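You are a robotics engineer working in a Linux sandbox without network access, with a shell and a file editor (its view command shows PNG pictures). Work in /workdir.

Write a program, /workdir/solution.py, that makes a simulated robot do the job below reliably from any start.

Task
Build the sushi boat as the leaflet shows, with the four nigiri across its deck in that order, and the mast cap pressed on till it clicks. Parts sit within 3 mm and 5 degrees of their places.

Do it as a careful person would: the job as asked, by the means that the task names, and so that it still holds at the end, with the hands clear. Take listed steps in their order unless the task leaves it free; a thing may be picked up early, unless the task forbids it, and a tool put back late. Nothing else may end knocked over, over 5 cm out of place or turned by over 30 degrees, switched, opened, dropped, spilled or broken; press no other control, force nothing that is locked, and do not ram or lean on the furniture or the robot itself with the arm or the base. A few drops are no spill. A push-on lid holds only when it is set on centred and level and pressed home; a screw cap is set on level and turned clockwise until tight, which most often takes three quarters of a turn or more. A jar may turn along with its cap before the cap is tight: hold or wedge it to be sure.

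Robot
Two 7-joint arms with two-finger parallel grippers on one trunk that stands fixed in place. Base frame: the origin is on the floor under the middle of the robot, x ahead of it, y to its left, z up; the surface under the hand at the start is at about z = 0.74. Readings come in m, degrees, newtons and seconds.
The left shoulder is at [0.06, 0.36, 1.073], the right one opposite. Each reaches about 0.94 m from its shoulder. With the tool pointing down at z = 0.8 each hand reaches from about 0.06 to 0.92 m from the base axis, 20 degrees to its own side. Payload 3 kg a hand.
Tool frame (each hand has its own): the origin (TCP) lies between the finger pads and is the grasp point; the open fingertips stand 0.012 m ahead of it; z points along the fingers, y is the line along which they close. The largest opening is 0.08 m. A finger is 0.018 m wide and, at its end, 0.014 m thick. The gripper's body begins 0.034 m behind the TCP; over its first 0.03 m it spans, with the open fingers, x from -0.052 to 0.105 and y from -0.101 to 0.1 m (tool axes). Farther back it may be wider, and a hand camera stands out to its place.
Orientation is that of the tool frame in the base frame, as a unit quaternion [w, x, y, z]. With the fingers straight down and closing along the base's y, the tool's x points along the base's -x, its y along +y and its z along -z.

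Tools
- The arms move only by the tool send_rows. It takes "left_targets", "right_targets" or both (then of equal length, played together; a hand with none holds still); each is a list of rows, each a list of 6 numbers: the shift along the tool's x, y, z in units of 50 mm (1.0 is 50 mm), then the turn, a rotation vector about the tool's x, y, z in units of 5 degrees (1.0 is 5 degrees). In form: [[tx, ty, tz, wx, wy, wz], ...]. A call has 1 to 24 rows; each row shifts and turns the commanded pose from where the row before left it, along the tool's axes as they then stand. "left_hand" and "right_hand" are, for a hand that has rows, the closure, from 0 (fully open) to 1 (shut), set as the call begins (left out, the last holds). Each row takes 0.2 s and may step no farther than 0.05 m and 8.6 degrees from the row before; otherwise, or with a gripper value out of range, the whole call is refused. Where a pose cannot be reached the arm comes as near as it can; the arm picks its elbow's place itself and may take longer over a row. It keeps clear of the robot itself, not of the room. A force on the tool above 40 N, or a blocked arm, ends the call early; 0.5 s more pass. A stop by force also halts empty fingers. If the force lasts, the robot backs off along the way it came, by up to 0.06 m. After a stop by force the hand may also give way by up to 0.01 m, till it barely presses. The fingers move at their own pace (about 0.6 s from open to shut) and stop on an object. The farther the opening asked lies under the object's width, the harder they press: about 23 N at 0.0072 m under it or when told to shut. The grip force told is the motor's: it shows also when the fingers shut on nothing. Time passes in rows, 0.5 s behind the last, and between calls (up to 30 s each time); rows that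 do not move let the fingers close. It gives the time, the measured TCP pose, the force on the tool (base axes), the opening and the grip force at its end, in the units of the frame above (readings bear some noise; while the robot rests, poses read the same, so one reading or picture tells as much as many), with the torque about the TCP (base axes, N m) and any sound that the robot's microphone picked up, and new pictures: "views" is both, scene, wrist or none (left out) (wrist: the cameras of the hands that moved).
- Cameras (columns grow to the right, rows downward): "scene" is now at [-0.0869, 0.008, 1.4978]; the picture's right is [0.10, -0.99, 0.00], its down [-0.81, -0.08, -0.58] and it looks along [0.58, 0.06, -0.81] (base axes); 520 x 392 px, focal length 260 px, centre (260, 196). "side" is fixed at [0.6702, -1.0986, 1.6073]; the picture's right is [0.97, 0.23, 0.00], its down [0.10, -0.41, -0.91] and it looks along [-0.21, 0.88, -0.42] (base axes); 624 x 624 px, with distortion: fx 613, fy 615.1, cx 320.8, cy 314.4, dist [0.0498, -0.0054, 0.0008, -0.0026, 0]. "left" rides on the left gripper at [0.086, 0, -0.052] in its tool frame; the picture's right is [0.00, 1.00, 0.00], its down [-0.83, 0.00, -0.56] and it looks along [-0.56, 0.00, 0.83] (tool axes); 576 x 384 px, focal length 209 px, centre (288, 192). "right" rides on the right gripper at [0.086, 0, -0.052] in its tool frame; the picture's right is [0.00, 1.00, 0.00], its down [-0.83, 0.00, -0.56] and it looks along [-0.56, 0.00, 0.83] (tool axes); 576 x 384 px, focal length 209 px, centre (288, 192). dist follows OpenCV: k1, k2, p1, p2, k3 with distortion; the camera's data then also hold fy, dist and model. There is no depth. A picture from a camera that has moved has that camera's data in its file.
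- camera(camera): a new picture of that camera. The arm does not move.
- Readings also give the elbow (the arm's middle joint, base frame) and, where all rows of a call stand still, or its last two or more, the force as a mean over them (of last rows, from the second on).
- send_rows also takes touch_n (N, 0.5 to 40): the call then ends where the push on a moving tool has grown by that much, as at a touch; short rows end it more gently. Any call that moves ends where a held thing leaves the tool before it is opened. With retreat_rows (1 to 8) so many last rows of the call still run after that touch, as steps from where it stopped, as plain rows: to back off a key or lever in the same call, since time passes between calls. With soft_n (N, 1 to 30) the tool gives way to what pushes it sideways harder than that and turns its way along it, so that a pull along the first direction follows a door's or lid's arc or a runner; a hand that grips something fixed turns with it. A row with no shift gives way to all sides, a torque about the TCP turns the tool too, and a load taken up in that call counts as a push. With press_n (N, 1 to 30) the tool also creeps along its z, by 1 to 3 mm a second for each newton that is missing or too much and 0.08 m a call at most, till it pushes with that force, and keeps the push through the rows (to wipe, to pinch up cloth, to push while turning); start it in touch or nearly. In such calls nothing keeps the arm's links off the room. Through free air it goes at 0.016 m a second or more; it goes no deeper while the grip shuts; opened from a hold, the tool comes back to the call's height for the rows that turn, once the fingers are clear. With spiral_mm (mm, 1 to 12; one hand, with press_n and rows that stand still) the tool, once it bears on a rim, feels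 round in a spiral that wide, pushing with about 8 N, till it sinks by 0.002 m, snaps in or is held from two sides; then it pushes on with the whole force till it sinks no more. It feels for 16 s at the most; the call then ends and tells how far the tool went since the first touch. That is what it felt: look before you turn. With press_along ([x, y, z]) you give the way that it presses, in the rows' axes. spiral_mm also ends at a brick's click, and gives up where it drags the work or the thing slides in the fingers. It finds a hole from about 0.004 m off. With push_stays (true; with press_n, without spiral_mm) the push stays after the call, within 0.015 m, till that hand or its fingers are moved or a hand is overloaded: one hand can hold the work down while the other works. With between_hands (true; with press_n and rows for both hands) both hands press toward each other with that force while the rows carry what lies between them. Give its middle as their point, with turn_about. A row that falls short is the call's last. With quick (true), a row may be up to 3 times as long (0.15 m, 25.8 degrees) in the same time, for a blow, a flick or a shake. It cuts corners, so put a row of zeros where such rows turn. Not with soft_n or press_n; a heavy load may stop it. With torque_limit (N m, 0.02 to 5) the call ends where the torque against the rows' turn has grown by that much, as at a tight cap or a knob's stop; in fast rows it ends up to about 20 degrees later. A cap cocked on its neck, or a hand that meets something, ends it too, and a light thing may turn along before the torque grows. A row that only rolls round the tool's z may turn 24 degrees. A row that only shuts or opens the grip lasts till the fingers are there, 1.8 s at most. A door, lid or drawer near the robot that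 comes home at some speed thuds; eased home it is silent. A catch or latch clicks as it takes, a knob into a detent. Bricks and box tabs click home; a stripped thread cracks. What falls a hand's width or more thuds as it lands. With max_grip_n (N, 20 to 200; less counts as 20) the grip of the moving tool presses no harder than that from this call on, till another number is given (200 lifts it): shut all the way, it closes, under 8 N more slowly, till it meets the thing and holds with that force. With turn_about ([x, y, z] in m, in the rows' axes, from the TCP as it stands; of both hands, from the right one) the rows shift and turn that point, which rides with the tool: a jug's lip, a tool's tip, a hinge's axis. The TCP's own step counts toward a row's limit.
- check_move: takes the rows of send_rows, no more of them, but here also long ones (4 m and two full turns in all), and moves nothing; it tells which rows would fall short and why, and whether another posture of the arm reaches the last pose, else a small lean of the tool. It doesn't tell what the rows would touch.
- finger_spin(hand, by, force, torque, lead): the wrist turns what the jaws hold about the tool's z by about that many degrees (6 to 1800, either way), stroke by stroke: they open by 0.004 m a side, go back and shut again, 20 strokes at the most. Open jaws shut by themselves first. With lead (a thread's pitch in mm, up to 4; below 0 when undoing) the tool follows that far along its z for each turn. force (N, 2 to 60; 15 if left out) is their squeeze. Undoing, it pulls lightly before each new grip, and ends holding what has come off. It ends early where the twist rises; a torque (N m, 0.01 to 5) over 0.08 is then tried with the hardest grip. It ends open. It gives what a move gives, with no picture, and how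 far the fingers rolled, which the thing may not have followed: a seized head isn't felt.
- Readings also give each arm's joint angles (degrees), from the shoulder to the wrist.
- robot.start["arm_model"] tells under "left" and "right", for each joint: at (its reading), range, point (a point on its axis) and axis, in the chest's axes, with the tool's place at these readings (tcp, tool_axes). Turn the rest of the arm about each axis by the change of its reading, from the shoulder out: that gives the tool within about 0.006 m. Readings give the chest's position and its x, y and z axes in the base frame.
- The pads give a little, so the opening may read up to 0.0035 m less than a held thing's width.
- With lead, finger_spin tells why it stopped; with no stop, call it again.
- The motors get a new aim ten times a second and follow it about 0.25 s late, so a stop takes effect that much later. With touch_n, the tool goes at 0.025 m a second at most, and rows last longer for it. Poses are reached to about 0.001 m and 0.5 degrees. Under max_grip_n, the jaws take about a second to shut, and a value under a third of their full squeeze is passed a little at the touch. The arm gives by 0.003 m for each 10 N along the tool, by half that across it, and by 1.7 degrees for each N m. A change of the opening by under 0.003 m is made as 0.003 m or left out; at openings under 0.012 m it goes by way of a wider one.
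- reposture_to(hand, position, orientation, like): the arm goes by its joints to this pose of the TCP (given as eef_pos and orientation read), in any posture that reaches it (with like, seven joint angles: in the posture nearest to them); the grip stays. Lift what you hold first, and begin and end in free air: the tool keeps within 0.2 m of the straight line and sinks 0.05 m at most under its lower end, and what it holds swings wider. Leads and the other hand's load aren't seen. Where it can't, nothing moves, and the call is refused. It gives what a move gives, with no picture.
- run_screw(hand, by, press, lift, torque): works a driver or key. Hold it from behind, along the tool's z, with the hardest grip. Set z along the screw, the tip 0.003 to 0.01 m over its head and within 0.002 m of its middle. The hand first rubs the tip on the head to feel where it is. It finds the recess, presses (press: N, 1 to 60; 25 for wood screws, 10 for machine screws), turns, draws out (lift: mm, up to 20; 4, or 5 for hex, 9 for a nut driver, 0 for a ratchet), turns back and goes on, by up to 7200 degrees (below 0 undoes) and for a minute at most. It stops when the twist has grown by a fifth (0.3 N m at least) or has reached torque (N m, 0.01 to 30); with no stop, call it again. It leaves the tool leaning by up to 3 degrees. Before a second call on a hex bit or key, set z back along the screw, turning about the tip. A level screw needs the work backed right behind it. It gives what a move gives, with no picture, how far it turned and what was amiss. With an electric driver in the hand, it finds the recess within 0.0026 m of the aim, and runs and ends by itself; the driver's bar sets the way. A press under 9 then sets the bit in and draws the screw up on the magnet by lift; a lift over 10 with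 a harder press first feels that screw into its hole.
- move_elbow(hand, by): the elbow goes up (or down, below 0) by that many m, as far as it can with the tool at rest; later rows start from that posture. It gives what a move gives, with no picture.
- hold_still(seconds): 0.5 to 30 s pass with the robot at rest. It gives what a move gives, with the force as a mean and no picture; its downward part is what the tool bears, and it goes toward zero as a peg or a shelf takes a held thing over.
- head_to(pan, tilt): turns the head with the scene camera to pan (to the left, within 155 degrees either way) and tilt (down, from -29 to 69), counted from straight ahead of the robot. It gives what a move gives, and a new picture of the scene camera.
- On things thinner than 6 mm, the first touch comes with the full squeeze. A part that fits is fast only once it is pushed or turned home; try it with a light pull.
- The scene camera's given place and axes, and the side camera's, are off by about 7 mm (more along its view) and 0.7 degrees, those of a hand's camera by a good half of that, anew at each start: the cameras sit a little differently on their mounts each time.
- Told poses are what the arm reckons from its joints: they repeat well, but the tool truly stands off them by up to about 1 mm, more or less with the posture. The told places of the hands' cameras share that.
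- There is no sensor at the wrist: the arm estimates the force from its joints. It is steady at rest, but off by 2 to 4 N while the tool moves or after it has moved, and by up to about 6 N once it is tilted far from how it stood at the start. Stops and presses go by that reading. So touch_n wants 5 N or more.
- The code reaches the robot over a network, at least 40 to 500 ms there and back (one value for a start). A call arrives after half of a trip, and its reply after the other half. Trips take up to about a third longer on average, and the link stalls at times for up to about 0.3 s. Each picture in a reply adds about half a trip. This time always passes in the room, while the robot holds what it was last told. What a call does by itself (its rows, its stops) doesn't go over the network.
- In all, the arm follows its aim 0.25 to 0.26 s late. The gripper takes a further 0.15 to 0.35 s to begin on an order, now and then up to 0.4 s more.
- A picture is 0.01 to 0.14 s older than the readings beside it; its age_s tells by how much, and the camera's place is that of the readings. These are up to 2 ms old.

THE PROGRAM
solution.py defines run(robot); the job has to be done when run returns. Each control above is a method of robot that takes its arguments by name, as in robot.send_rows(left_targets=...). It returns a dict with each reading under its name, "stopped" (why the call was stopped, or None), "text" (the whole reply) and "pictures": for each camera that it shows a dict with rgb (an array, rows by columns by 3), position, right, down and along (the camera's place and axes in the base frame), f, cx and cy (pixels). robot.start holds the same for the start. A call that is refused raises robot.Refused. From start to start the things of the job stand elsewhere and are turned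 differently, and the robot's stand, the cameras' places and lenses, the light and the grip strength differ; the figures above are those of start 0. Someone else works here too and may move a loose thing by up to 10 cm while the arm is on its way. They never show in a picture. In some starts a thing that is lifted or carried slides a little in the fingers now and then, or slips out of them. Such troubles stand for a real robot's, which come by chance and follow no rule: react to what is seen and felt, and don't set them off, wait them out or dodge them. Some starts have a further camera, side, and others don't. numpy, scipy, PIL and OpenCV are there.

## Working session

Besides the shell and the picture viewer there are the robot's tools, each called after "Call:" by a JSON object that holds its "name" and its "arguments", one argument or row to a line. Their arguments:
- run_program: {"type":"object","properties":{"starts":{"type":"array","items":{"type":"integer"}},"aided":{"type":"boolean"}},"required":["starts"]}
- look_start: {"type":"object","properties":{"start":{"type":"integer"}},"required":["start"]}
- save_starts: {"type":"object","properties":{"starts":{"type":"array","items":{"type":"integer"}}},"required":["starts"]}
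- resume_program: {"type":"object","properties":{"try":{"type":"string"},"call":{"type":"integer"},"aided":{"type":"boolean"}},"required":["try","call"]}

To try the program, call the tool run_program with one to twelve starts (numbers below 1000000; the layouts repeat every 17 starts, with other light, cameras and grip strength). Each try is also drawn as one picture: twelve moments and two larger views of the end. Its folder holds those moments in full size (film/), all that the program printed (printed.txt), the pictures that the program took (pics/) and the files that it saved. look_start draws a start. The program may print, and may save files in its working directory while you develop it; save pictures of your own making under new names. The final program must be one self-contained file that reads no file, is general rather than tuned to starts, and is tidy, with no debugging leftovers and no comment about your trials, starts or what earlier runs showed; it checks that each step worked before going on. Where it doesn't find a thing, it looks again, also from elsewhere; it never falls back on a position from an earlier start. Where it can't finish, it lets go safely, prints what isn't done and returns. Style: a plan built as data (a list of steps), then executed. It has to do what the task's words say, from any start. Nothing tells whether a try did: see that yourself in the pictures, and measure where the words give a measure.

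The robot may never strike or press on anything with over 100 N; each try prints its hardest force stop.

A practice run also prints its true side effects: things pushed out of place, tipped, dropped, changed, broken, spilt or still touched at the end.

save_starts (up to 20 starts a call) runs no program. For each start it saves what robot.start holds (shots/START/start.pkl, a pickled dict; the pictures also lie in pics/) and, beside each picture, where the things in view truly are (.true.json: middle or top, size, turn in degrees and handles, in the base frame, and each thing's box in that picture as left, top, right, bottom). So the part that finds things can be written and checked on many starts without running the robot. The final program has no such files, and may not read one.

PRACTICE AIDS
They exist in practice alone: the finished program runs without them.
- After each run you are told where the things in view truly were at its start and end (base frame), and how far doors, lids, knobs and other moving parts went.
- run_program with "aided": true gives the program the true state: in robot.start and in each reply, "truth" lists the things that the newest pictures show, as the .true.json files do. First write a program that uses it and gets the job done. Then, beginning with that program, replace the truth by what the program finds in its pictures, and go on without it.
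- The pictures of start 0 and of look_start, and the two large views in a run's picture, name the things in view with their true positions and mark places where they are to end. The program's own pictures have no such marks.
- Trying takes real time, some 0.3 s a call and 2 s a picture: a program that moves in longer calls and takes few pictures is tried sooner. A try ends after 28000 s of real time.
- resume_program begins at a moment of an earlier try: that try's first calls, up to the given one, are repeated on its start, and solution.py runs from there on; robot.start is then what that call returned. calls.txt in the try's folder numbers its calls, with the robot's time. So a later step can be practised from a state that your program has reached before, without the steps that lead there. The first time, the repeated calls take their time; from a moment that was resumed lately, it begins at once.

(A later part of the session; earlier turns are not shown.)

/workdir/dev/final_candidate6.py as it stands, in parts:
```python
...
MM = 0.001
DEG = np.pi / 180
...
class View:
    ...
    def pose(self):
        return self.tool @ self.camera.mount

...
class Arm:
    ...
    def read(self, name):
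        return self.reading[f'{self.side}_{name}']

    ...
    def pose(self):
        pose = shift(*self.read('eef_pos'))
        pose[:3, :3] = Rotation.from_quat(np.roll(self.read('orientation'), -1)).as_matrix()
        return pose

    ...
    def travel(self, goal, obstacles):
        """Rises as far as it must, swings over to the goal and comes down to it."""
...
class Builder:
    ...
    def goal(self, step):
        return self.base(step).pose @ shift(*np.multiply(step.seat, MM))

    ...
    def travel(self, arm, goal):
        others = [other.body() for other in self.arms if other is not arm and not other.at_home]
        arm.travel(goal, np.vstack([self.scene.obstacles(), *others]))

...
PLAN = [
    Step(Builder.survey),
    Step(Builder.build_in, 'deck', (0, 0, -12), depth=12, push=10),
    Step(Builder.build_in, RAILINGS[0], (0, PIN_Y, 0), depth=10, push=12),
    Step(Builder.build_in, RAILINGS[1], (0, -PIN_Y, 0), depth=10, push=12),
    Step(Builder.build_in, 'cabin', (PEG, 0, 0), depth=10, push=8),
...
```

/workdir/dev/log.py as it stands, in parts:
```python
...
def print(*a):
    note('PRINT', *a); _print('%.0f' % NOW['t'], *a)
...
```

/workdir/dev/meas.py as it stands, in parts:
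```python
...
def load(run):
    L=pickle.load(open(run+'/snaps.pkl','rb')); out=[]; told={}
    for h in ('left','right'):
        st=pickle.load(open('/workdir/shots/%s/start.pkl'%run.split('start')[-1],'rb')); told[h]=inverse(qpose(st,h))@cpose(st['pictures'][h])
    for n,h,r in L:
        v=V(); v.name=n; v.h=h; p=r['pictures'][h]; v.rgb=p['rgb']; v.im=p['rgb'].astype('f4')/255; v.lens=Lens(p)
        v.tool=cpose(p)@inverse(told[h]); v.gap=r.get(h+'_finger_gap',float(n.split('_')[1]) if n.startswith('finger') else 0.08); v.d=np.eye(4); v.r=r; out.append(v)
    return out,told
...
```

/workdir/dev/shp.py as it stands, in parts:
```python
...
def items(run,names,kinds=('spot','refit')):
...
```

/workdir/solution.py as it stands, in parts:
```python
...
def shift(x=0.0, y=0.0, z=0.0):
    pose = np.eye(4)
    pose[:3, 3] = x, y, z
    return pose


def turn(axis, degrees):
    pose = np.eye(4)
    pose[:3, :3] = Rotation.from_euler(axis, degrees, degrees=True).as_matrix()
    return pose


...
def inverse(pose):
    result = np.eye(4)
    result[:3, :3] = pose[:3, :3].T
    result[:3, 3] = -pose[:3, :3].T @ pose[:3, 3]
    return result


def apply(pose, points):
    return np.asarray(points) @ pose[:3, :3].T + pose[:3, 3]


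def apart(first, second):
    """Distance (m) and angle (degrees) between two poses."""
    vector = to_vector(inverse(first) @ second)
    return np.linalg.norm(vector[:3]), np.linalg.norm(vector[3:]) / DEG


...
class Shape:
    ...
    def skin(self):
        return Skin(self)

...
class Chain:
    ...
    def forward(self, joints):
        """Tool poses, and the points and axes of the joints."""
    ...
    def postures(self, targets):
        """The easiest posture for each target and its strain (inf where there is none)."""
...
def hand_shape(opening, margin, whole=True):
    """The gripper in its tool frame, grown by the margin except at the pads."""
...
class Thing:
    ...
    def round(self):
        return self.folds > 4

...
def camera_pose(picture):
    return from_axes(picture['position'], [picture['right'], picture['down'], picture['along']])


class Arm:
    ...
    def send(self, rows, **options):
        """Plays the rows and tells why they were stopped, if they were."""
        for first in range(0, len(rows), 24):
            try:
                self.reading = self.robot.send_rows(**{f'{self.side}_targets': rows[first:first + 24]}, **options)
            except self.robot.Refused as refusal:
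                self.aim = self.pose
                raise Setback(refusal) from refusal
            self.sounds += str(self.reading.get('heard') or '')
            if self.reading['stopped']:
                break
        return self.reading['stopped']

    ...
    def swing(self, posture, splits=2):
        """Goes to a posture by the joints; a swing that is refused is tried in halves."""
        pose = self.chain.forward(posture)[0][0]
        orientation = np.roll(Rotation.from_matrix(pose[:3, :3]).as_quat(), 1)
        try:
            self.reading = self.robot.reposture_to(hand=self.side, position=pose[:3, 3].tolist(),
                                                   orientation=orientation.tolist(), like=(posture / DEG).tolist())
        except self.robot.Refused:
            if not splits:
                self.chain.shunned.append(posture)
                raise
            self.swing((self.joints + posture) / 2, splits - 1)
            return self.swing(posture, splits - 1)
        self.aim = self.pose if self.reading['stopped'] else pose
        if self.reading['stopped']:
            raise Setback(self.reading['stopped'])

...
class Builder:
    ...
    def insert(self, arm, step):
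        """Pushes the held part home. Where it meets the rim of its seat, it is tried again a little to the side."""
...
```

View /workdir/v/when_241.png

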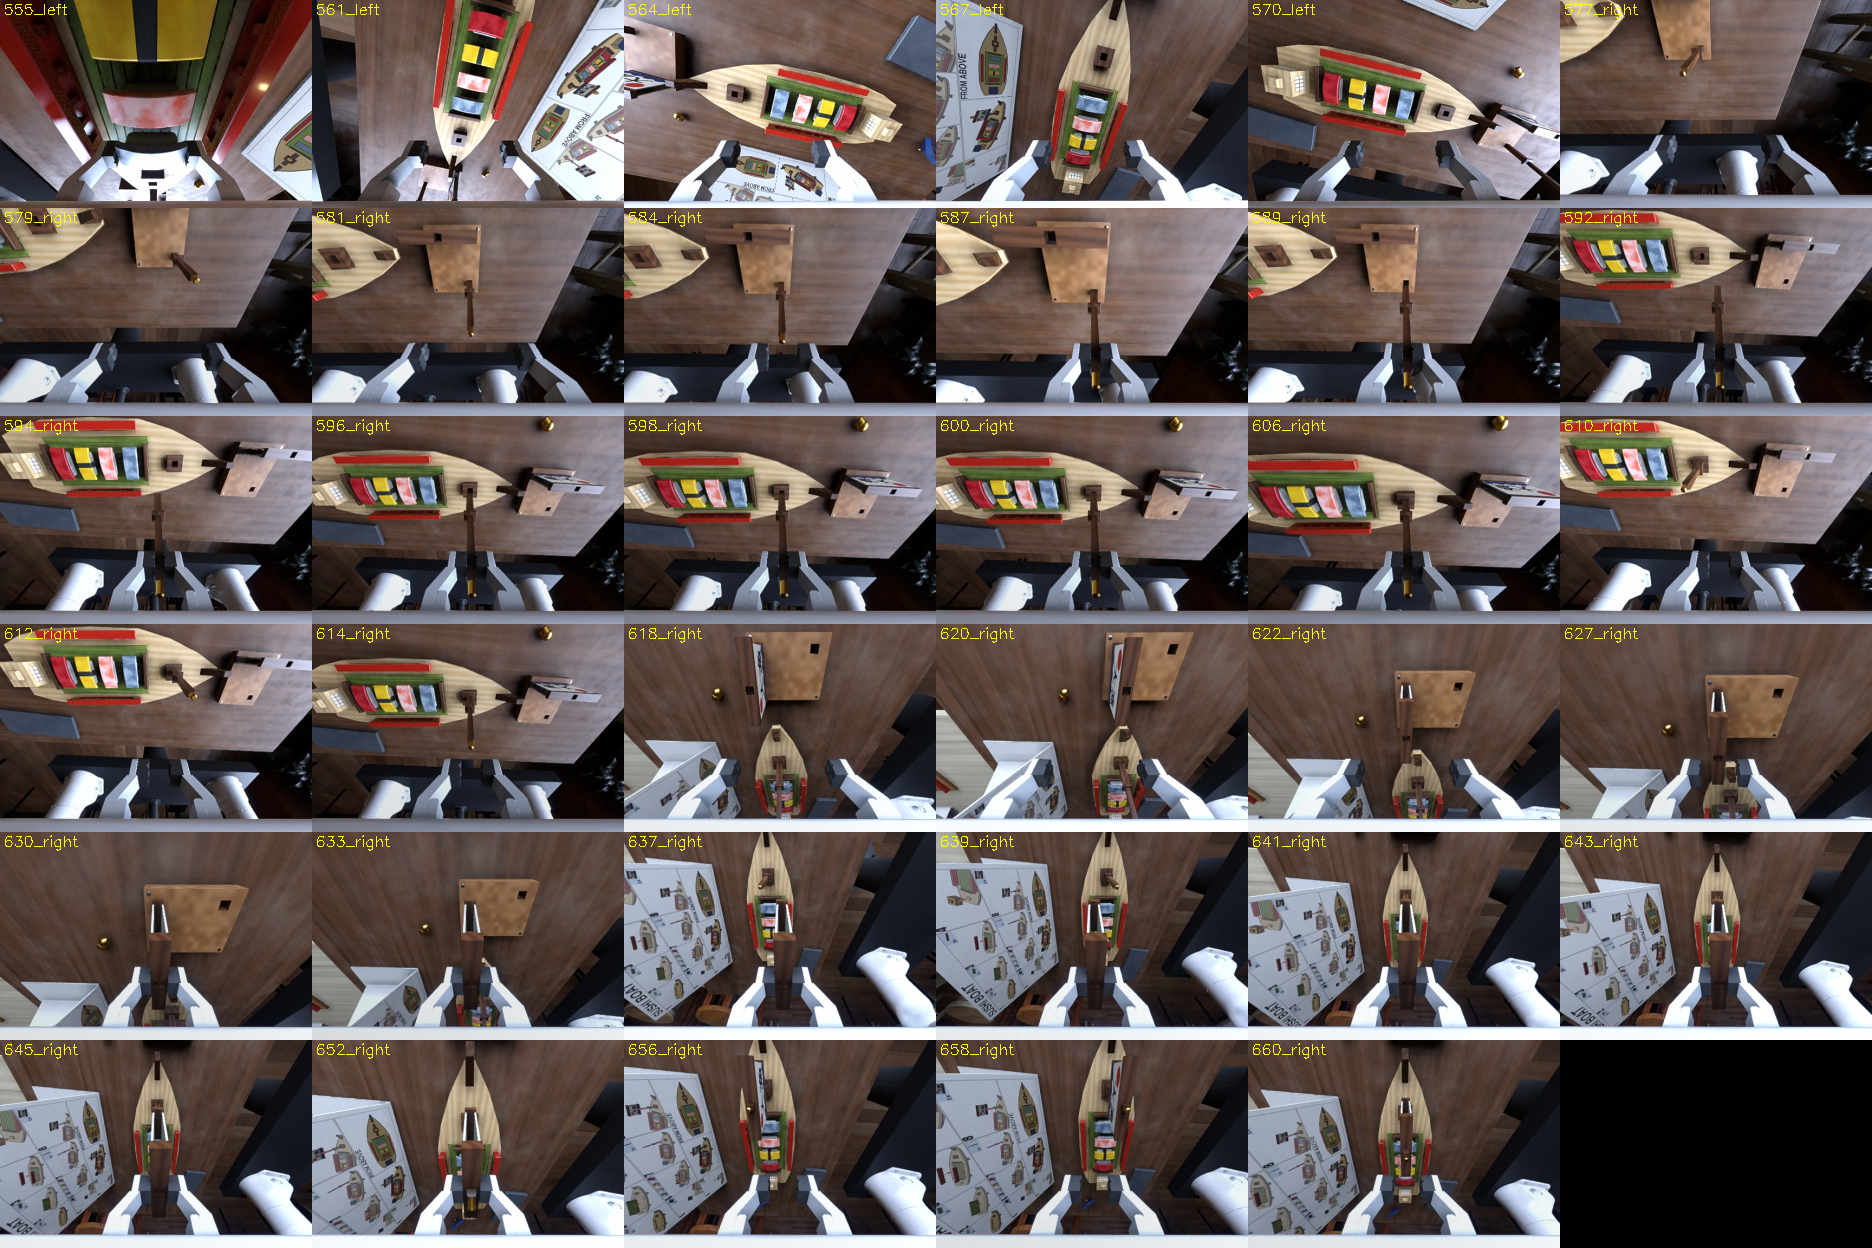

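```bash
cd /workdir && python - <<'E'
import cv2,glob,numpy as np,os
n=lambda f:int(os.path.basename(f).split('_')[0])
fs=sorted(glob.glob('/workdir/runs/066_start241/pics/*.png'),key=n)
fs=[f for f in fs if n(f)<555][-80:]
ims=[]
for f in fs:
    im=cv2.resize(cv2.imread(f),(222,148),interpolation=cv2.INTER_AREA); cv2.putText(im,os.path.basename(f)[:-4],(3,12),0,0.42,(0,255,255),1); ims.append(im)
cv2.imwrite('/workdir/v/early_241.png',np.vstack([np.hstack(ims[i:i+8]) for i in range(0,80,8)]))
E
```

```text
(no output)
```

View /workdir/v/early_241.png

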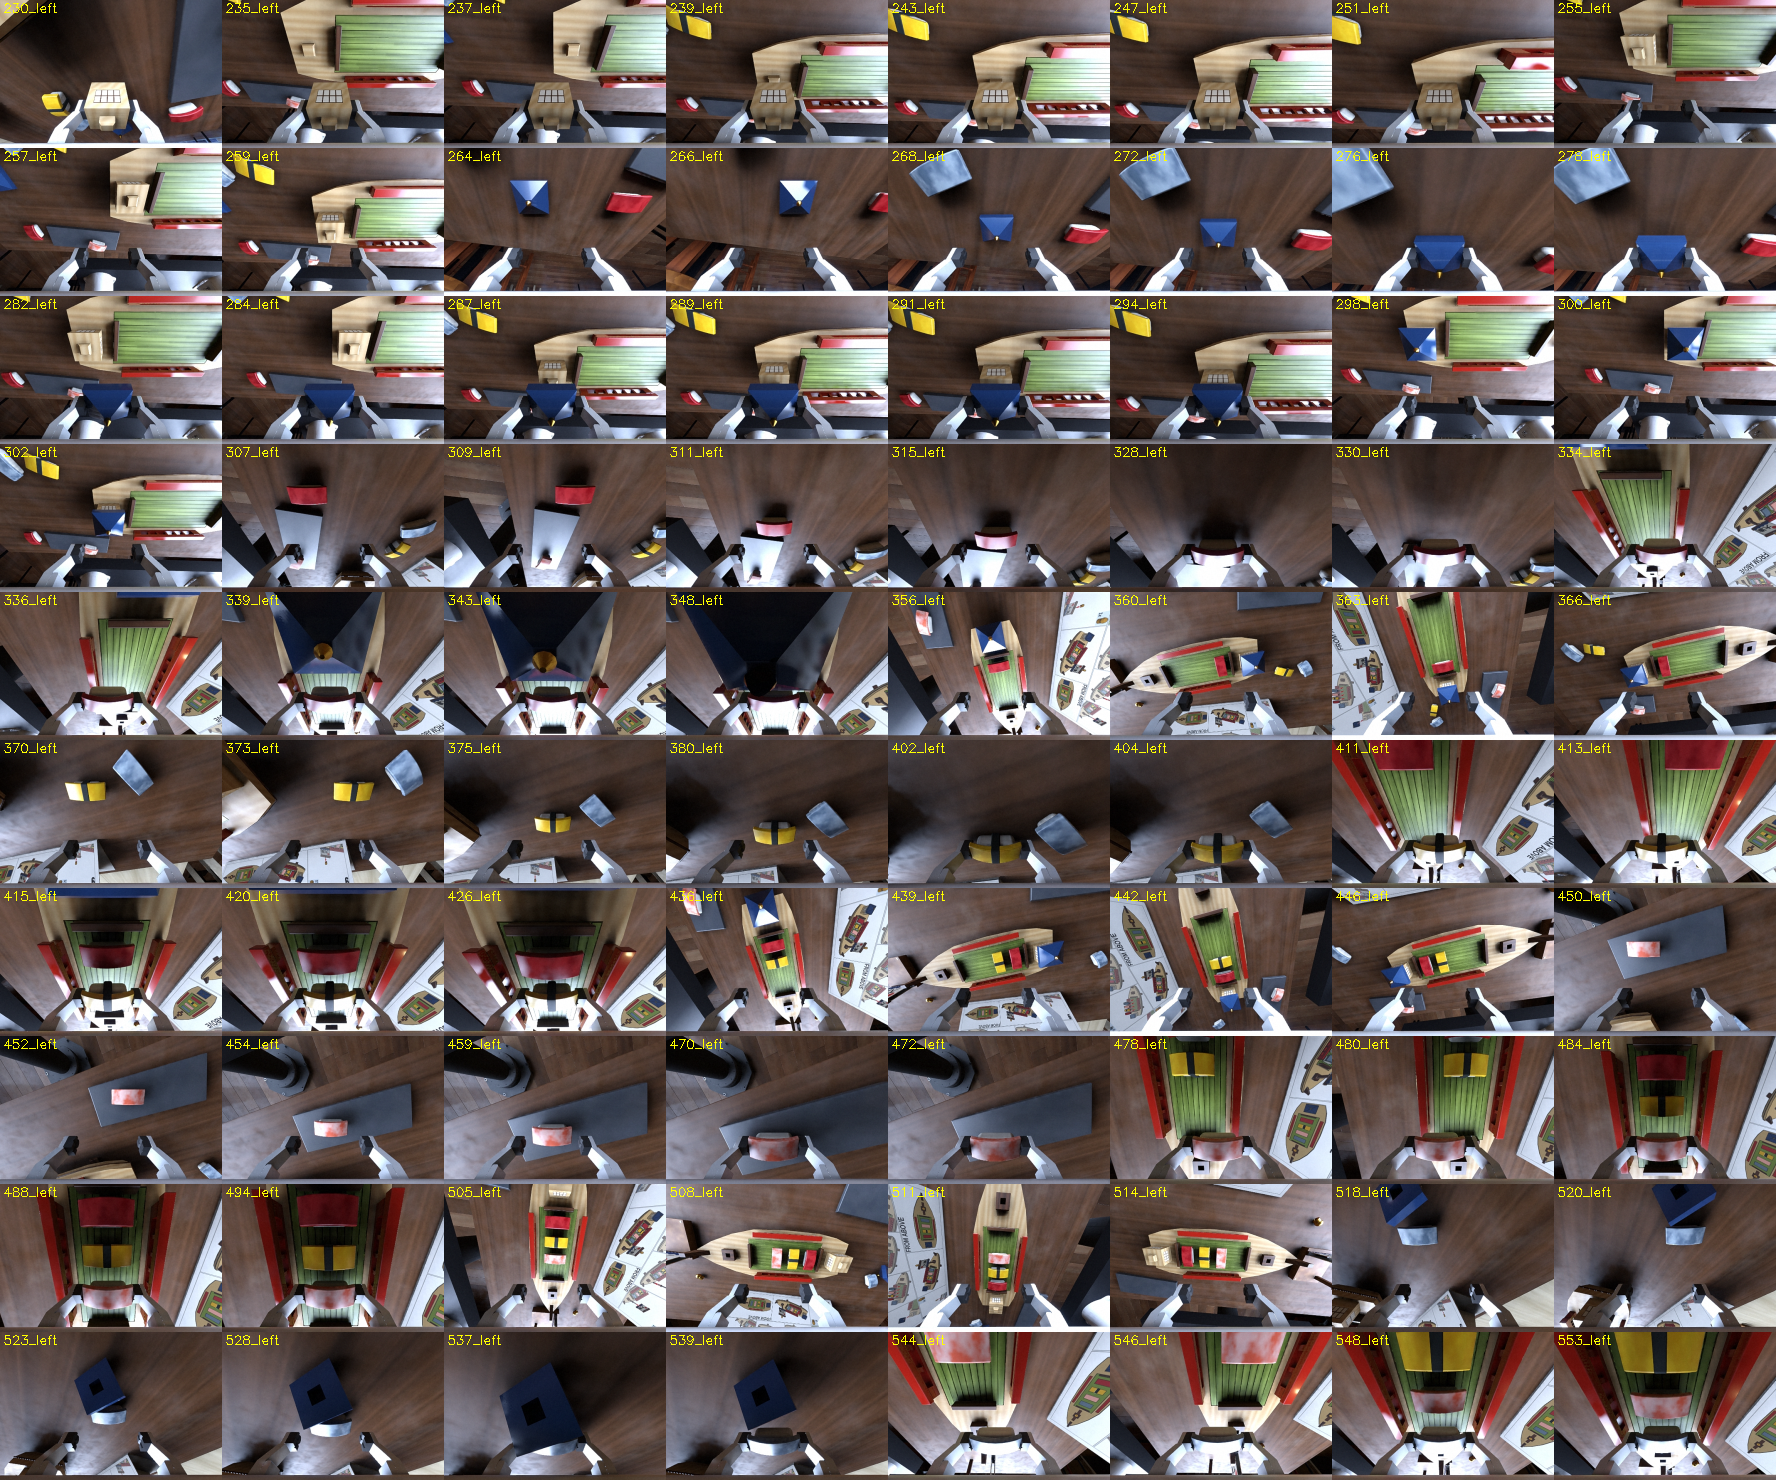

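```bash
cd /workdir && export OMP_NUM_THREADS=1 OPENBLAS_NUM_THREADS=1 && cat > dev/near241.py <<'E'
import sys,json,pickle,glob,os,numpy as np
sys.path.insert(0,'/workdir')
from solution import *
class R: start=pickle.load(open('/workdir/shots/234/start.pkl','rb'))
b=Builder(R); arm=b.arms[0]
def tool(n):
    pic=json.load(open(f'/workdir/runs/066_start241/pics/{n}_left.json'))
    P=camera_pose({k:np.array(v) for k,v in pic.items()})@inverse(arm.camera.nominal); P[:3,:3]=Rotation.from_matrix(P[:3,:3]).as_matrix(); return P
roof=b.scene['roof']; rp=shift(0.561,0.297,0.830)@turn('z',3); pts=apply(rp,roof.shape.skin.points)
hand=hand_shape(60,0)
def gap(T): return cKDTree(apply(T,hand.skin.points)).query(pts)[0].min()*1000
ns=[446,450,452,454,459,470,472,478,480,484,488,494,505]
for n in ns:
    T=tool(n); print(n,T[:3,3].round(3),'z',T[:3,2].round(2),'x',T[:3,0].round(2),'gap to roof %.0f mm'%gap(T))
for a,c in zip(ns,ns[1:]):
    A,C=tool(a),tool(c)
    if apart(A,C)[0]>0.1:
        (qa,qc),_=arm.chain.postures([A,C]); print(a,'->',c,'joint line, no rise: gap %.0f mm'%min(gap(T) for T in arm.chain.forward(np.linspace(qa,qc,40))[0]))
E
python dev/near241.py; rm -rf __pycache__; python - <<'E'
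import glob,os
n=lambda f:int(os.path.basename(f).split('_')[0])
P=sorted(n(f) for f in glob.glob('/workdir/runs/066_start241/pics/*.png'))
print(P[:8])
E
sed -n 405,470p runs/066_start241/calls.txt | sed 's/send_rows/r/; s/reposture_to/SWING/; s/ s / /' | paste - - - - - -
```

```text
446 [0.574 0.175 0.945] z [ 0.24 -0.04 -0.97] x [ 0.95 -0.17  0.24] gap to roof 106 mm
450 [0.44  0.376 0.835] z [-0.32  0.11 -0.94] x [-0.89  0.32  0.34] gap to roof 45 mm
452 [0.417 0.31  0.835] z [-0.32  0.11 -0.94] x [-0.89  0.32  0.34] gap to roof 54 mm
454 [0.378 0.361 0.82 ] z [-0.32  0.11 -0.94] x [-0.89  0.32  0.34] gap to roof 90 mm
459 [0.378 0.361 0.796] z [-0.32  0.11 -0.94] x [-0.88  0.32  0.34] gap to roof 83 mm
470 [0.378 0.361 0.77 ] z [-0.32  0.11 -0.94] x [-0.89  0.32  0.34] gap to roof 82 mm
472 [0.378 0.361 0.795] z [-0.32  0.11 -0.94] x [-0.89  0.32  0.34] gap to roof 84 mm
478 [0.611 0.074 0.849] z [-0.02  0.34 -0.94] x [-0.06  0.94  0.34] gap to roof 155 mm
480 [0.541 0.07  0.849] z [-0.02  0.34 -0.94] x [-0.06  0.94  0.34] gap to roof 155 mm
484 [0.572 0.126 0.835] z [-0.02  0.34 -0.94] x [-0.06  0.94  0.34] gap to roof 104 mm
488 [0.572 0.125 0.823] z [-0.01  0.34 -0.94] x [-0.06  0.94  0.34] gap to roof 97 mm
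494 [0.572 0.126 0.816] z [-0.02  0.34 -0.94] x [-0.05  0.94  0.34] gap to roof 92 mm
505 [0.567 0.129 0.945] z [-0.03  0.24 -0.97] x [-0.12  0.96  0.24] gap to roof 159 mm
446 -> 450 joint line, no rise: gap 0 mm
472 -> 478 joint line, no rise: gap 0 mm
494 -> 505 joint line, no rise: gap 92 mm
[0, 0, 0, 0, 5, 9, 13, 17]
405 742.3 r	406 743.2 r	407 747.3 r	408 749.6 r	409 751.0 r	410 752.5 r
411 753.4 r	412 756.1 r	413 758.0 r	414 759.8 r	415 761.7 r	416 762.6 r
417 763.4 r	418 764.3 r	419 765.2 r	420 766.1 r	421 766.9 r	422 769.3 r
423 770.2 r	424 771.2 r	425 772.0 r	426 774.5 r	427 777.2 SWING	428 778.6 r
429 779.5 r	430 781.4 r	431 782.2 r	432 783.5 r	433 784.7 SWING	434 786.0 r
435 786.9 r	436 788.9 r	437 790.4 r	438 791.9 r	439 792.8 r	440 793.7 r
441 794.6 r	442 796.4 r	443 797.9 r	444 799.4 r	445 800.2 r	446 801.2 r
447 802.1 r	448 804.0 r	449 805.4 r	450 806.9 r	451 808.4 r	452 810.1 r
453 812.2 r	454 814.2 r	455 815.0 r	456 818.0 SWING	457 819.3 r	458 820.2 r
459 823.2 SWING	460 824.5 r	461 825.4 r	462 832.4 SWING	463 833.7 r	464 834.6 r
465 838.2 r	466 841.0 SWING	467 842.3 r	468 843.2 r	469 845.1 r	470 845.9 r
```

```bash
cd /workdir && python - <<'E'
import cv2,numpy as np
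ims=[]
for n in (450,452,454,472,484,505):
    im=cv2.imread(f'/workdir/runs/066_start241/pics/{n}_left.png'); cv2.putText(im,str(n),(3,18),0,0.6,(0,255,255),2); ims.append(im)
cv2.imwrite('/workdir/v/prawn_241.png',np.vstack([np.hstack(ims[:3]),np.hstack(ims[3:])]))
E
sed -n 392,404p runs/066_start241/calls.txt | paste - - - - -; ls runs/066_start241/film
```

```text
392 711.5 s send_rows	393 714.5 s reposture_to	394 715.8 s send_rows	395 716.7 s send_rows	396 724.0 s reposture_to
397 725.2 s send_rows	398 726.1 s send_rows	399 730.1 s send_rows	400 735.2 s reposture_to	401 736.9 s send_rows
402 737.8 s send_rows	403 739.6 s send_rows	404 740.5 s send_rows		
00_0s.png
01_47s.png
02_109s.png
03_171s.png
04_271s.png
05_380s.png
06_582s.png
07_763s.png
08_941s.png
09_1159s.png
10_1377s.png
11_1685s.png
```

View /workdir/v/prawn_241.png

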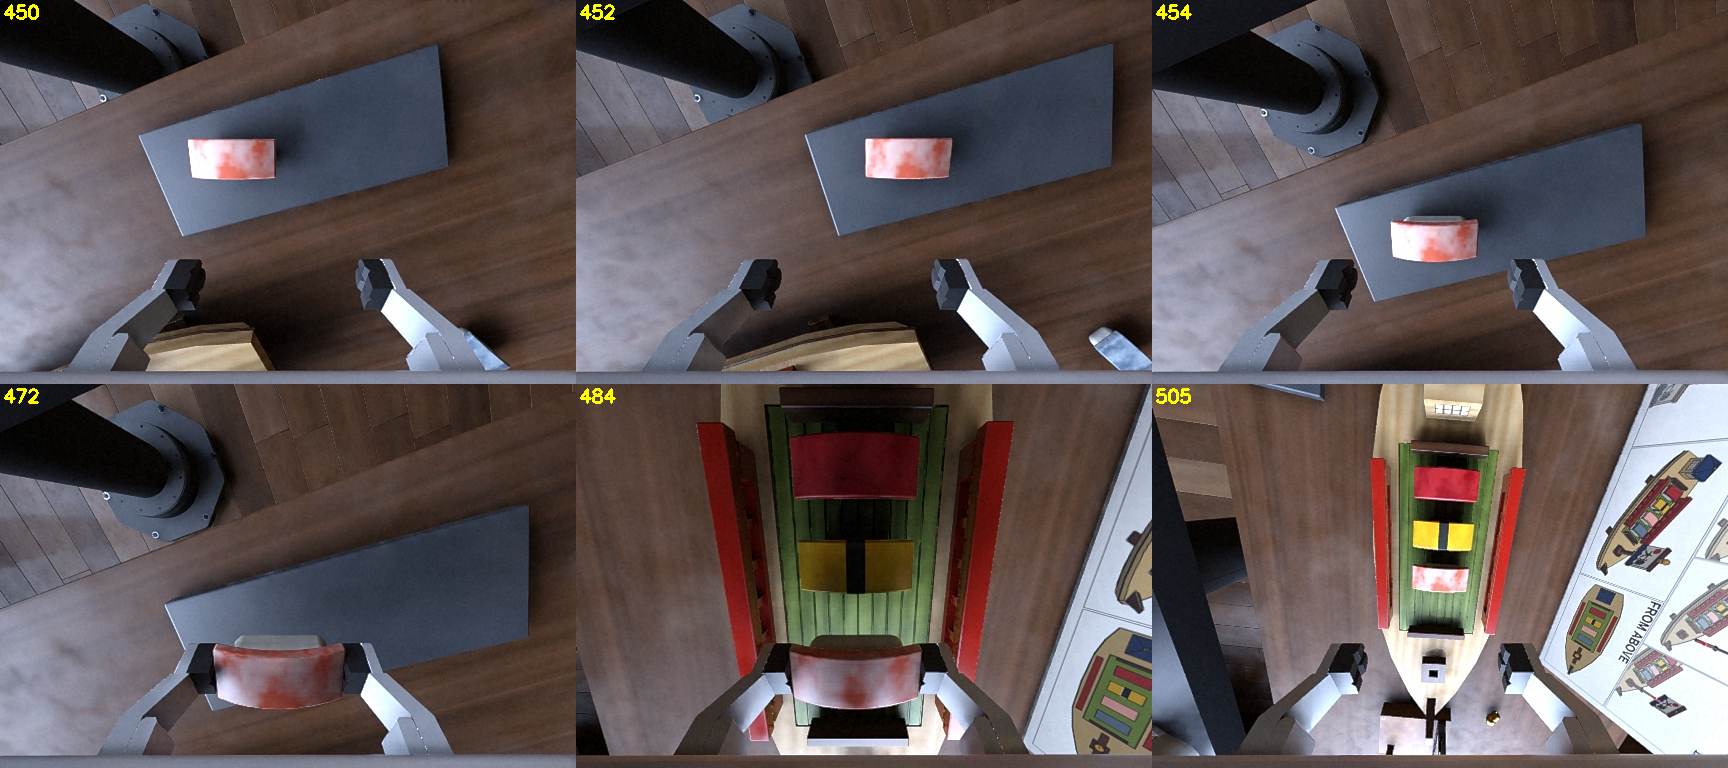

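Call:
{"name": "save_starts", "arguments": {
  "starts": [241]
}}

```text
shots/241: start.pkl, pics/000_scene.true.json, pics/000_right.true.json, pics/000_left.true.json, pics/000_side.true.json
```

```bash
cd /workdir && python - <<'E'
import cv2,numpy as np
ims=[cv2.resize(cv2.imread(f'/workdir/runs/066_start241/film/{n}.png'),None,fx=1.4,fy=1.4,interpolation=cv2.INTER_CUBIC) for n in ('07_763s','08_941s')]
cv2.imwrite('/workdir/v/film_241.png',np.hstack(ims))
E
```

```text
(no output)
```

View /workdir/v/film_241.png

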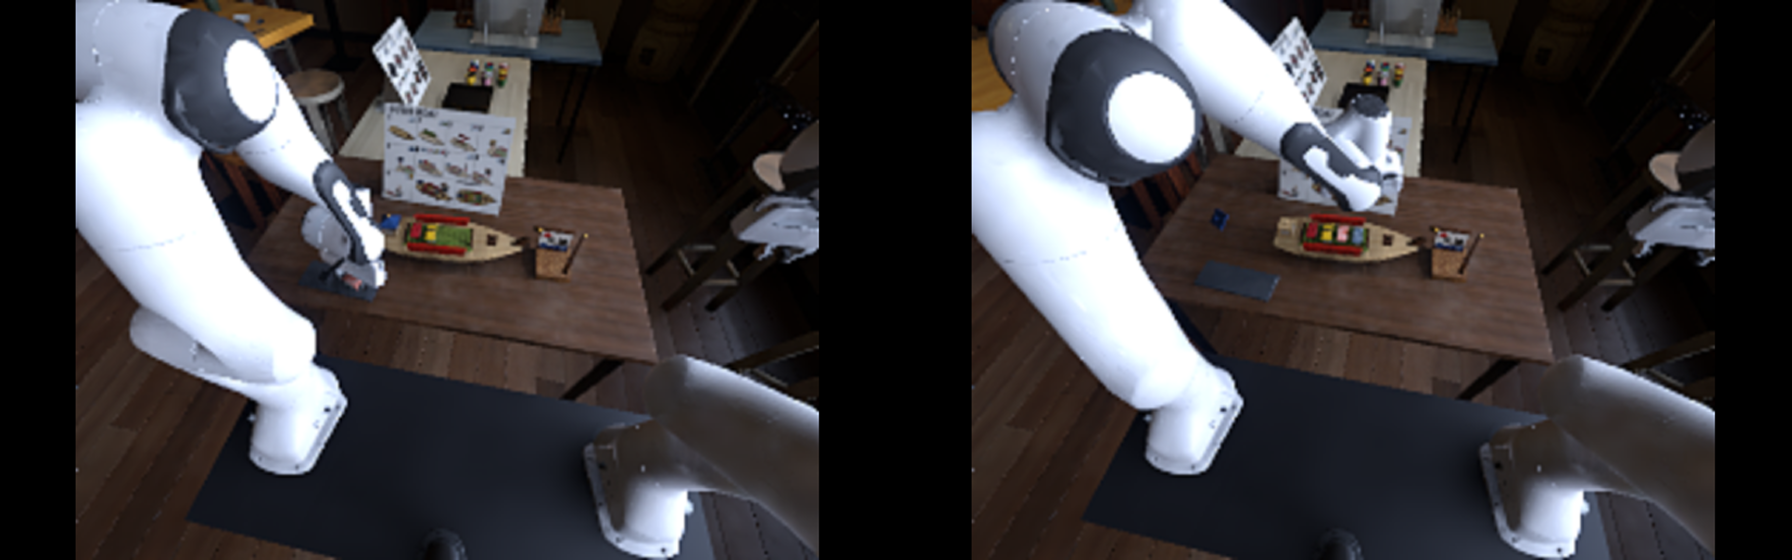

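```bash
cd /workdir && cat > dev/probe241.py <<'E'


# ---- probe (development only)
import json, pickle
def run(robot):
    st0 = pickle.load(open('/workdir/shots/241/start.pkl', 'rb'))
    now = dict(robot.start)
    robot.start = st0; b = Builder(robot); arm = b.arms[0]
    for a in b.arms:
        a.reading = {k: v for k, v in now.items() if k != 'pictures'}; a.aim = a.pose
    print('AT RESUME', now['time_s'], now['left_eef_pos'], now['left_joint angles'], now['left_finger_gap'])
    def truth(tag):
        r = robot.camera(camera='scene')
        print(tag, [(t['name'], np.round(t['centre'], 3).tolist(), t.get('tilt')) for t in r.get('truth') or [] if any(w in t['name'] for w in ('cabin', 'prawn'))])
    def tool(n):
        pic = json.load(open(f'/workdir/runs/066_start241/pics/{n}_left.json'))
        P = camera_pose({k: np.array(v) for k, v in pic.items()}) @ inverse(arm.camera.nominal)
        P[:3, :3] = Rotation.from_matrix(P[:3, :3]).as_matrix(); return P
    s = b.scene; s['hull'].pose = shift(0.570, 0.149, 0.792) @ turn('z', -87)
    for step in PLAN[1:8]:
        s[step.part].pose = b.goal(step)
    prawn = s['prawn']; prawn.pose = inverse(tool(470)) @ shift(0.376, 0.362, 0.752) @ turn('z', 70); prawn.held = True; arm.load = prawn
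    roof = apply(s['roof'].pose, s['roof'].shape.skin.points)
    swing = arm.swing
    def spy(posture, splits=2):
        tools = arm.chain.forward(np.linspace(arm.joints, posture, 60))[0]
        hand = hand_shape(round(arm.opening / MM), 0).skin.points
        gaps = [cKDTree(apply(t, hand)).query(roof)[0].min() / MM for t in tools]
        k = int(np.argmin(gaps)); near = apply(tools[k], hand); near = hand[cKDTree(roof).query(near)[0].argmin()] / MM
        print('swing from', arm.pose[:3, 3].round(3), np.round(arm.joints / DEG, 1).tolist(), '\n      to', tools[-1][:3, 3].round(3), np.round(posture / DEG, 1).tolist(),
              '\n      planned gap to roof %.0f mm at %.2f, hand point' % (gaps[k], k / 59), near.round())
        swing(posture, splits)
        print('      got', arm.reading['time_s'], arm.read('joint angles'), 'heard', arm.reading.get('heard'))
    arm.swing = spy
    truth('BEFORE')
    for n in (478, 480, 484):
        b.travel(arm, tool(n)); truth(f'AT {n}')
E
cat dev/final_candidate6.py dev/probe241.py > solution.py; grep -n "def nigiri_shape" -A12 solution.py | head -16
```

```text
529:def nigiri_shape(colour):
530-    """An arch of topping along y on a rounded block of rice."""
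531-    top = [(29.8 * u, 25.5 - 6.5 * u * u) for u in np.linspace(-1, 1, 7)]
532-    under = [(29.8 * u, 19.4 - 5.9 * u * u) for u in np.linspace(-1, 1, 7)]
533-    solids = [Solid([(x, y, z) for x in (-13, 13) for y, z in top[k:k + 2] + under[k:k + 2]], colour, drawn=False)
534-              for k in range(6)]
535-    solids.append(Solid(ring(9, 20.2, 0) + block(11.7, 20.2, 3, 20) + block(9, 23, 3, 20), 'rice', smooth=True))
536-    if colour == 'omelette':
537-        solids.append(Solid(block(13.5, 5, 18, 26) + ring(11.3, 5, 2), 'walnut', drawn=False))
538-    lines = [edge for x in (-13, 13) for edge in loop([(x, y, z) for y, z in top + under[::-1]])]
539-    lines += [((-13, y, z), (13, y, z)) for y, z in (top[0], top[-1], under[0], under[-1])]
540-    return Shape(solids, lines)
541-
```

Call:
{"name": "resume_program", "arguments": {
  "try": "066_start241",
  "call": 425,
  "aided": true
}}

```text
start 241: the program ran to its end; ended at 783 s after 9 calls; force stops 0; side effects: sb prawn is still touched; picture: runs/068_start241/film.png
truly, at the start (base frame, m): boat hull middle [0.573, 0.102, 0.782], turned -87.0 degrees; bamboo deck middle [0.415, 0.094, 0.754], turned -93.0 degrees; boat cabin middle [0.535, 0.434, 0.763], turned 68.0 degrees; cabin roof middle [0.566, 0.584, 0.756], turned 101.0 degrees; boat railing middle [0.334, -0.179, 0.752], turned -95.0 degrees; boat railing middle [0.443, -0.124, 0.752], turned -102.0 degrees; boat mast middle [0.525, -0.235, 0.834], turned -90.0 degrees; boat sail middle [0.61, -0.197, 0.809], turned -90.0 degrees; tuna nigiri middle [0.416, 0.559, 0.753], turned -83.0 degrees; omelette nigiri middle [0.639, 0.437, 0.753], turned -18.0 degrees; prawn nigiri middle [0.376, 0.362, 0.765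], turned -20.0 degrees; mackerel nigiri middle [0.64, 0.512, 0.753], turned 120.0 degrees; mast cap middle [0.705, -0.161, 0.749], turned 54.0 degrees; sushi slate middle [0.388, 0.406, 0.746], turned -94.0 degrees
truly, at the end (base frame, m): boat hull middle [0.573, 0.102, 0.782], turned -87.0 degrees; bamboo deck middle [0.57, 0.149, 0.794], turned -87.0 degrees; boat cabin middle [0.561, 0.296, 0.815], turned -177.0 degrees; cabin roof middle [0.561, 0.296, 0.846], turned -177.0 degrees; boat railing middle [0.509, 0.145, 0.804], turned -86.0 degrees; boat railing middle [0.632, 0.153, 0.804], turned -87.0 degrees; boat mast middle [0.525, -0.235, 0.834], turned -90.0 degrees; boat sail middle [0.61, -0.197, 0.809], turned -90.0 degrees; tuna nigiri middle [0.565, 0.218, 0.805], turned -86.0 degrees; omelette nigiri middle [0.568, 0.172, 0.805], turned -86.0 degrees; prawn nigiri middle [0.572, 0.128, 0.83], turned -86.0 degrees; mackerel nigiri middle [0.64, 0.512, 0.753], turned 120.0 degrees; mast cap middle [0.705, -0.161, 0.749], turned 54.0 degrees; sushi boat leaflet middle [0.857, 0.183, 0.873], turned -92.0 degrees; sushi slate middle [0.388, 0.406, 0.746], turned -94.0 degrees
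AT RESUME 772.0 [0.3764, 0.3615, 0.795] [1.9, 8.8, -0.7, 157.4, -11.2, 33.1, -8.0] 0.0598
BEFORE [('boat cabin', [0.561, 0.296, 0.815], 0), ('cabin roof', [0.561, 0.296, 0.846], 0), ('prawn nigiri', [0.376, 0.362, 0.79], 0)]
swing from [0.377 0.361 0.895] [2.3, -10.3, 0.1, 157.8, -7.4, 51.6, -11.7] 
      to [0.611 0.075 0.887] [36.0, 31.5, -5.2, 100.8, -15.7, 60.6, -45.8] 
      planned gap to roof 34 mm at 0.46, hand point [-9. 41. 12.]
      got 777.5 [34.9, 31.7, -4.0, 100.4, -16.4, 61.1, -45.4] heard None
AT 478 [('boat cabin', [0.561, 0.296, 0.815], 0), ('cabin roof', [0.561, 0.296, 0.846], 0), ('prawn nigiri', [0.611, 0.075, 0.844], 0)]
AT 480 [('boat cabin', [0.561, 0.296, 0.815], 0), ('cabin roof', [0.561, 0.296, 0.846], 0), ('prawn nigiri', [0.54, 0.072, 0.844], 0)]
AT 484 [('boat cabin', [0.561, 0.296, 0.815], 0), ('cabin roof', [0.561, 0.296, 0.846], 0), ('prawn nigiri', [0.572, 0.128, 0.83], 0)]
```

```bash
cd /workdir && cp dev/final_candidate6.py solution.py && md5sum solution.py && d=$(ls -d runs/* | tail -1) && echo $d && cat $d/printed.txt | cut -c1-260; tail -16 $d/calls.txt | paste - - - -
```

```text
71914972a94011ca40f35c679ec7a71a  solution.py
runs/068_start241
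AT RESUME 772.0 [0.3764, 0.3615, 0.795] [1.9, 8.8, -0.7, 157.4, -11.2, 33.1, -8.0] 0.0598
BEFORE [('boat cabin', [0.561, 0.296, 0.815], 0), ('cabin roof', [0.561, 0.296, 0.846], 0), ('prawn nigiri', [0.376, 0.362, 0.79], 0)]
swing from [0.377 0.361 0.895] [2.3, -10.3, 0.1, 157.8, -7.4, 51.6, -11.7] 
      to [0.611 0.075 0.887] [36.0, 31.5, -5.2, 100.8, -15.7, 60.6, -45.8] 
      planned gap to roof 34 mm at 0.46, hand point [-9. 41. 12.]
      got 777.5 [34.9, 31.7, -4.0, 100.4, -16.4, 61.1, -45.4] heard None
AT 478 [('boat cabin', [0.561, 0.296, 0.815], 0), ('cabin roof', [0.561, 0.296, 0.846], 0), ('prawn nigiri', [0.611, 0.075, 0.844], 0)]
AT 480 [('boat cabin', [0.561, 0.296, 0.815], 0), ('cabin roof', [0.561, 0.296, 0.846], 0), ('prawn nigiri', [0.54, 0.072, 0.844], 0)]
AT 484 [('boat cabin', [0.561, 0.296, 0.815], 0), ('cabin roof', [0.561, 0.296, 0.846], 0), ('prawn nigiri', [0.572, 0.128, 0.83], 0)]
419 765.2 s send_rows	420 766.1 s send_rows	421 766.9 s send_rows	422 769.3 s send_rows
423 770.2 s send_rows	424 771.2 s send_rows	425 772.0 s send_rows	426 772.3 s camera
427 774.6 s send_rows	428 777.5 s reposture_to	429 779.0 s send_rows	430 779.1 s camera
431 780.9 s send_rows	432 781.1 s camera	433 782.9 s send_rows	434 783.1 s camera
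```

Call:
{"name": "run_program", "arguments": {
  "starts": [243,244,245,246]
}}

```text
start 243: the program ran to its end; ended at 1582 s after 776 calls; force stops 0; side effects: none; picture: runs/069_start243/film.png
truly, at the start (base frame, m): boat hull middle [0.624, -0.015, 0.782], turned -84.0 degrees; bamboo deck middle [0.442, -0.02, 0.754], turned -90.0 degrees; boat cabin middle [0.476, 0.426, 0.763], turned -113.0 degrees; cabin roof middle [0.627, 0.317, 0.756], turned 95.0 degrees; boat railing middle [0.413, -0.302, 0.752], turned -54.0 degrees; boat railing middle [0.371, -0.083, 0.752], turned 87.0 degrees; boat mast middle [0.575, -0.385, 0.834], turned -90.0 degrees; boat sail middle [0.66, -0.347, 0.809], turned -90.0 degrees; tuna nigiri middle [0.58, 0.253, 0.753], turned -91.0 degrees; omelette nigiri middle [0.457, 0.269, 0.765], turned -176.0 degrees; prawn nigiri middle [0.362, 0.227, 0.753], turned -10.0 degrees; mackerel nigiri middle [0.667, 0.401, 0.753], turned 179.0 degrees; mast cap middle [0.505, -0.399, 0.749], turned 41.0 degrees; sushi slate middle [0.434, 0.227, 0.746], turned -93.0 degrees; sushi boat leaflet middle [0.874, -0.032, 0.873], turned -94.0 degrees
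truly, at the end (base frame, m): boat hull middle [0.623, -0.015, 0.782], turned -84.0 degrees; bamboo deck middle [0.618, 0.03, 0.794], turned -84.0 degrees; boat cabin middle [0.602, 0.178, 0.815], turned 7.0 degrees; cabin roof middle [0.601, 0.177, 0.846], turned 97.0 degrees; boat railing middle [0.557, 0.024, 0.804], turned 96.0 degrees; boat railing middle [0.68, 0.037, 0.804], turned 96.0 degrees; boat mast middle [0.636, -0.128, 0.87], turned -174.0 degrees; boat sail middle [0.636, -0.128, 0.903], turned -83.0 degrees; tuna nigiri middle [0.61, 0.1, 0.805], turned 96.0 degrees; omelette nigiri middle [0.615, 0.054, 0.805], turned -84.0 degrees; prawn nigiri middle [0.62, 0.008, 0.805], turned 97.0 degrees; mackerel nigiri middle [0.626, -0.037, 0.805], turned 97.0 degrees; mast cap middle [0.636, -0.128, 0.965], turned 132.0 degrees; sushi slate middle [0.434, 0.227, 0.746], turned -93.0 degrees
Setback: the prawn has slipped

start 244: the program ran to its end; ended at 1943 s after 961 calls; force stops 0; side effects: sb omelette broken; picture: runs/069_start244/film.png
truly, at the start (base frame, m): boat hull middle [0.607, -0.034, 0.782], turned -93.0 degrees; bamboo deck middle [0.446, -0.011, 0.754], turned -86.0 degrees; boat cabin middle [0.687, 0.36, 0.763], turned 136.0 degrees; cabin roof middle [0.604, 0.269, 0.756], turned -74.0 degrees; boat railing middle [0.407, -0.296, 0.752], turned -105.0 degrees; boat railing middle [0.477, -0.305, 0.752], turned -78.0 degrees; boat mast middle [0.575, -0.385, 0.834], turned -90.0 degrees; boat sail middle [0.66, -0.347, 0.809], turned -90.0 degrees; tuna nigiri middle [0.395, 0.165, 0.76], turned 102.0 degrees; omelette nigiri middle [0.434, 0.371, 0.763], turned 161.0 degrees; prawn nigiri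 middle [0.381, 0.273, 0.753], turned 6.0 degrees; mackerel nigiri middle [0.614, 0.44, 0.753], turned 94.0 degrees; mast cap middle [0.729, -0.105, 0.749], turned -156.0 degrees; sushi slate middle [0.445, 0.248, 0.746], turned -82.0 degrees; sushi boat leaflet middle [0.879, 0.058, 0.873], turned -90.0 degrees
truly, at the end (base frame, m): boat hull middle [0.607, -0.034, 0.782], turned -93.0 degrees; bamboo deck middle [0.609, 0.011, 0.794], turned -93.0 degrees; boat cabin middle [0.616, 0.16, 0.815], turned 88.0 degrees; cabin roof middle [0.616, 0.159, 0.846], turned 177.0 degrees; boat railing middle [0.548, 0.014, 0.804], turned -93.0 degrees; boat railing middle [0.67, 0.009, 0.804], turned 87.0 degrees; boat mast middle [0.602, -0.148, 0.87], turned 178.0 degrees; boat sail middle [0.602, -0.148, 0.903], turned -92.0 degrees; tuna nigiri middle [0.612, 0.08, 0.805], turned 87.0 degrees; omelette nigiri middle [0.611, 0.035, 0.805], turned 87.0 degrees; prawn nigiri middle [0.608, -0.011, 0.805], turned 87.0 degrees; mackerel nigiri middle [0.606, -0.056, 0.805], turned -93.0 degrees; mast cap middle [0.602, -0.148, 0.965], turned -38.0 degrees; sushi slate middle [0.445, 0.248, 0.746], turned -82.0 degrees
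Setback: the mackerel has slipped

start 245: the program ran to its end; ended at 1341 s after 754 calls; force stops 0; side effects: none; picture: runs/069_start245/film.png
truly, at the start (base frame, m): boat hull middle [0.592, 0.037, 0.782], turned -95.0 degrees; bamboo deck middle [0.394, 0.028, 0.754], turned -89.0 degrees; boat cabin middle [0.712, 0.322, 0.763], turned 161.0 degrees; cabin roof middle [0.554, 0.405, 0.756], turned -81.0 degrees; boat railing middle [0.388, -0.2, 0.752], turned 94.0 degrees; boat railing middle [0.528, -0.424, 0.752], turned -133.0 degrees; boat mast middle [0.525, -0.335, 0.834], turned -90.0 degrees; boat sail middle [0.61, -0.297, 0.809], turned -90.0 degrees; tuna nigiri middle [0.579, 0.495, 0.753], turned -65.0 degrees; mackerel nigiri middle [0.356, 0.234, 0.753], turned -150.0 degrees; mast cap middle [0.57, -0.225, 0.749], turned 80.0 degrees; sushi slate middle [0.412, 0.299, 0.746], turned -79.0 degrees; sushi boat leaflet middle [0.848, 0.056, 0.873], turned -92.0 degrees
truly, at the end (base frame, m): boat hull middle [0.592, 0.037, 0.782], turned -95.0 degrees; bamboo deck middle [0.595, 0.083, 0.794], turned 85.0 degrees; boat cabin middle [0.608, 0.23, 0.815], turned -5.0 degrees; cabin roof middle [0.608, 0.23, 0.846], turned -95.0 degrees; boat railing middle [0.657, 0.078, 0.804], turned 86.0 degrees; boat railing middle [0.534, 0.088, 0.804], turned -95.0 degrees; boat mast middle [0.582, -0.076, 0.87], turned -95.0 degrees; boat sail middle [0.582, -0.077, 0.903], turned -95.0 degrees; tuna nigiri middle [0.601, 0.151, 0.805], turned -95.0 degrees; omelette nigiri middle [0.597, 0.106, 0.805], turned -95.0 degrees; prawn nigiri middle [0.594, 0.061, 0.805], turned 85.0 degrees; mackerel nigiri middle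 [0.59, 0.014, 0.805], turned 86.0 degrees; mast cap middle [0.582, -0.076, 0.965], turned -40.0 degrees; sushi slate middle [0.412, 0.299, 0.746], turned -79.0 degrees
Setback: the cap has slipped

start 246: the program ran to its end; ended at 1401 s after 718 calls; force stops 0; side effects: none; picture: runs/069_start246/film.png
truly, at the start (base frame, m): boat hull middle [0.625, 0.108, 0.782], turned 87.0 degrees; bamboo deck middle [0.453, 0.06, 0.754], turned -93.0 degrees; boat cabin middle [0.714, 0.416, 0.763], turned 43.0 degrees; cabin roof middle [0.583, 0.539, 0.756], turned -123.0 degrees; boat railing middle [0.376, 0.067, 0.752], turned 91.0 degrees; boat railing middle [0.535, -0.331, 0.752], turned -177.0 degrees; boat mast middle [0.575, -0.235, 0.834], turned -90.0 degrees; boat sail middle [0.66, -0.197, 0.809], turned -90.0 degrees; tuna nigiri middle [0.55, 0.453, 0.753], turned 22.0 degrees; omelette nigiri middle [0.48, 0.55, 0.765], turned 66.0 degrees; prawn nigiri middle [0.359, 0.364, 0.754], turned 132.0 degrees; mackerel nigiri middle [0.392, 0.486, 0.76], turned -124.0 degrees; mast cap middle [0.447, -0.143, 0.749], turned 44.0 degrees; sushi slate middle [0.446, 0.441, 0.746], turned -100.0 degrees
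truly, at the end (base frame, m): boat hull middle [0.625, 0.108, 0.782], turned 87.0 degrees; bamboo deck middle [0.622, 0.063, 0.794], turned -93.0 degrees; boat cabin middle [0.614, -0.086, 0.815], turned -3.0 degrees; cabin roof middle [0.614, -0.086, 0.846], turned 87.0 degrees; boat railing middle [0.684, 0.059, 0.804], turned 87.0 degrees; boat railing middle [0.561, 0.066, 0.804], turned 87.0 degrees; boat mast middle [0.632, 0.222, 0.87], turned -93.0 degrees; boat sail middle [0.631, 0.221, 0.903], turned -93.0 degrees; tuna nigiri middle [0.618, -0.006, 0.805], turned 87.0 degrees; omelette nigiri middle [0.621, 0.039, 0.805], turned 87.0 degrees; prawn nigiri middle [0.625, 0.085, 0.805], turned -93.0 degrees; mackerel nigiri middle [0.627, 0.133, 0.805], turned 87.0 degrees; mast cap middle [0.632, 0.222, 0.965], turned 37.0 degrees; sushi slate middle [0.447, 0.441, 0.746], turned -100.0 degrees
```

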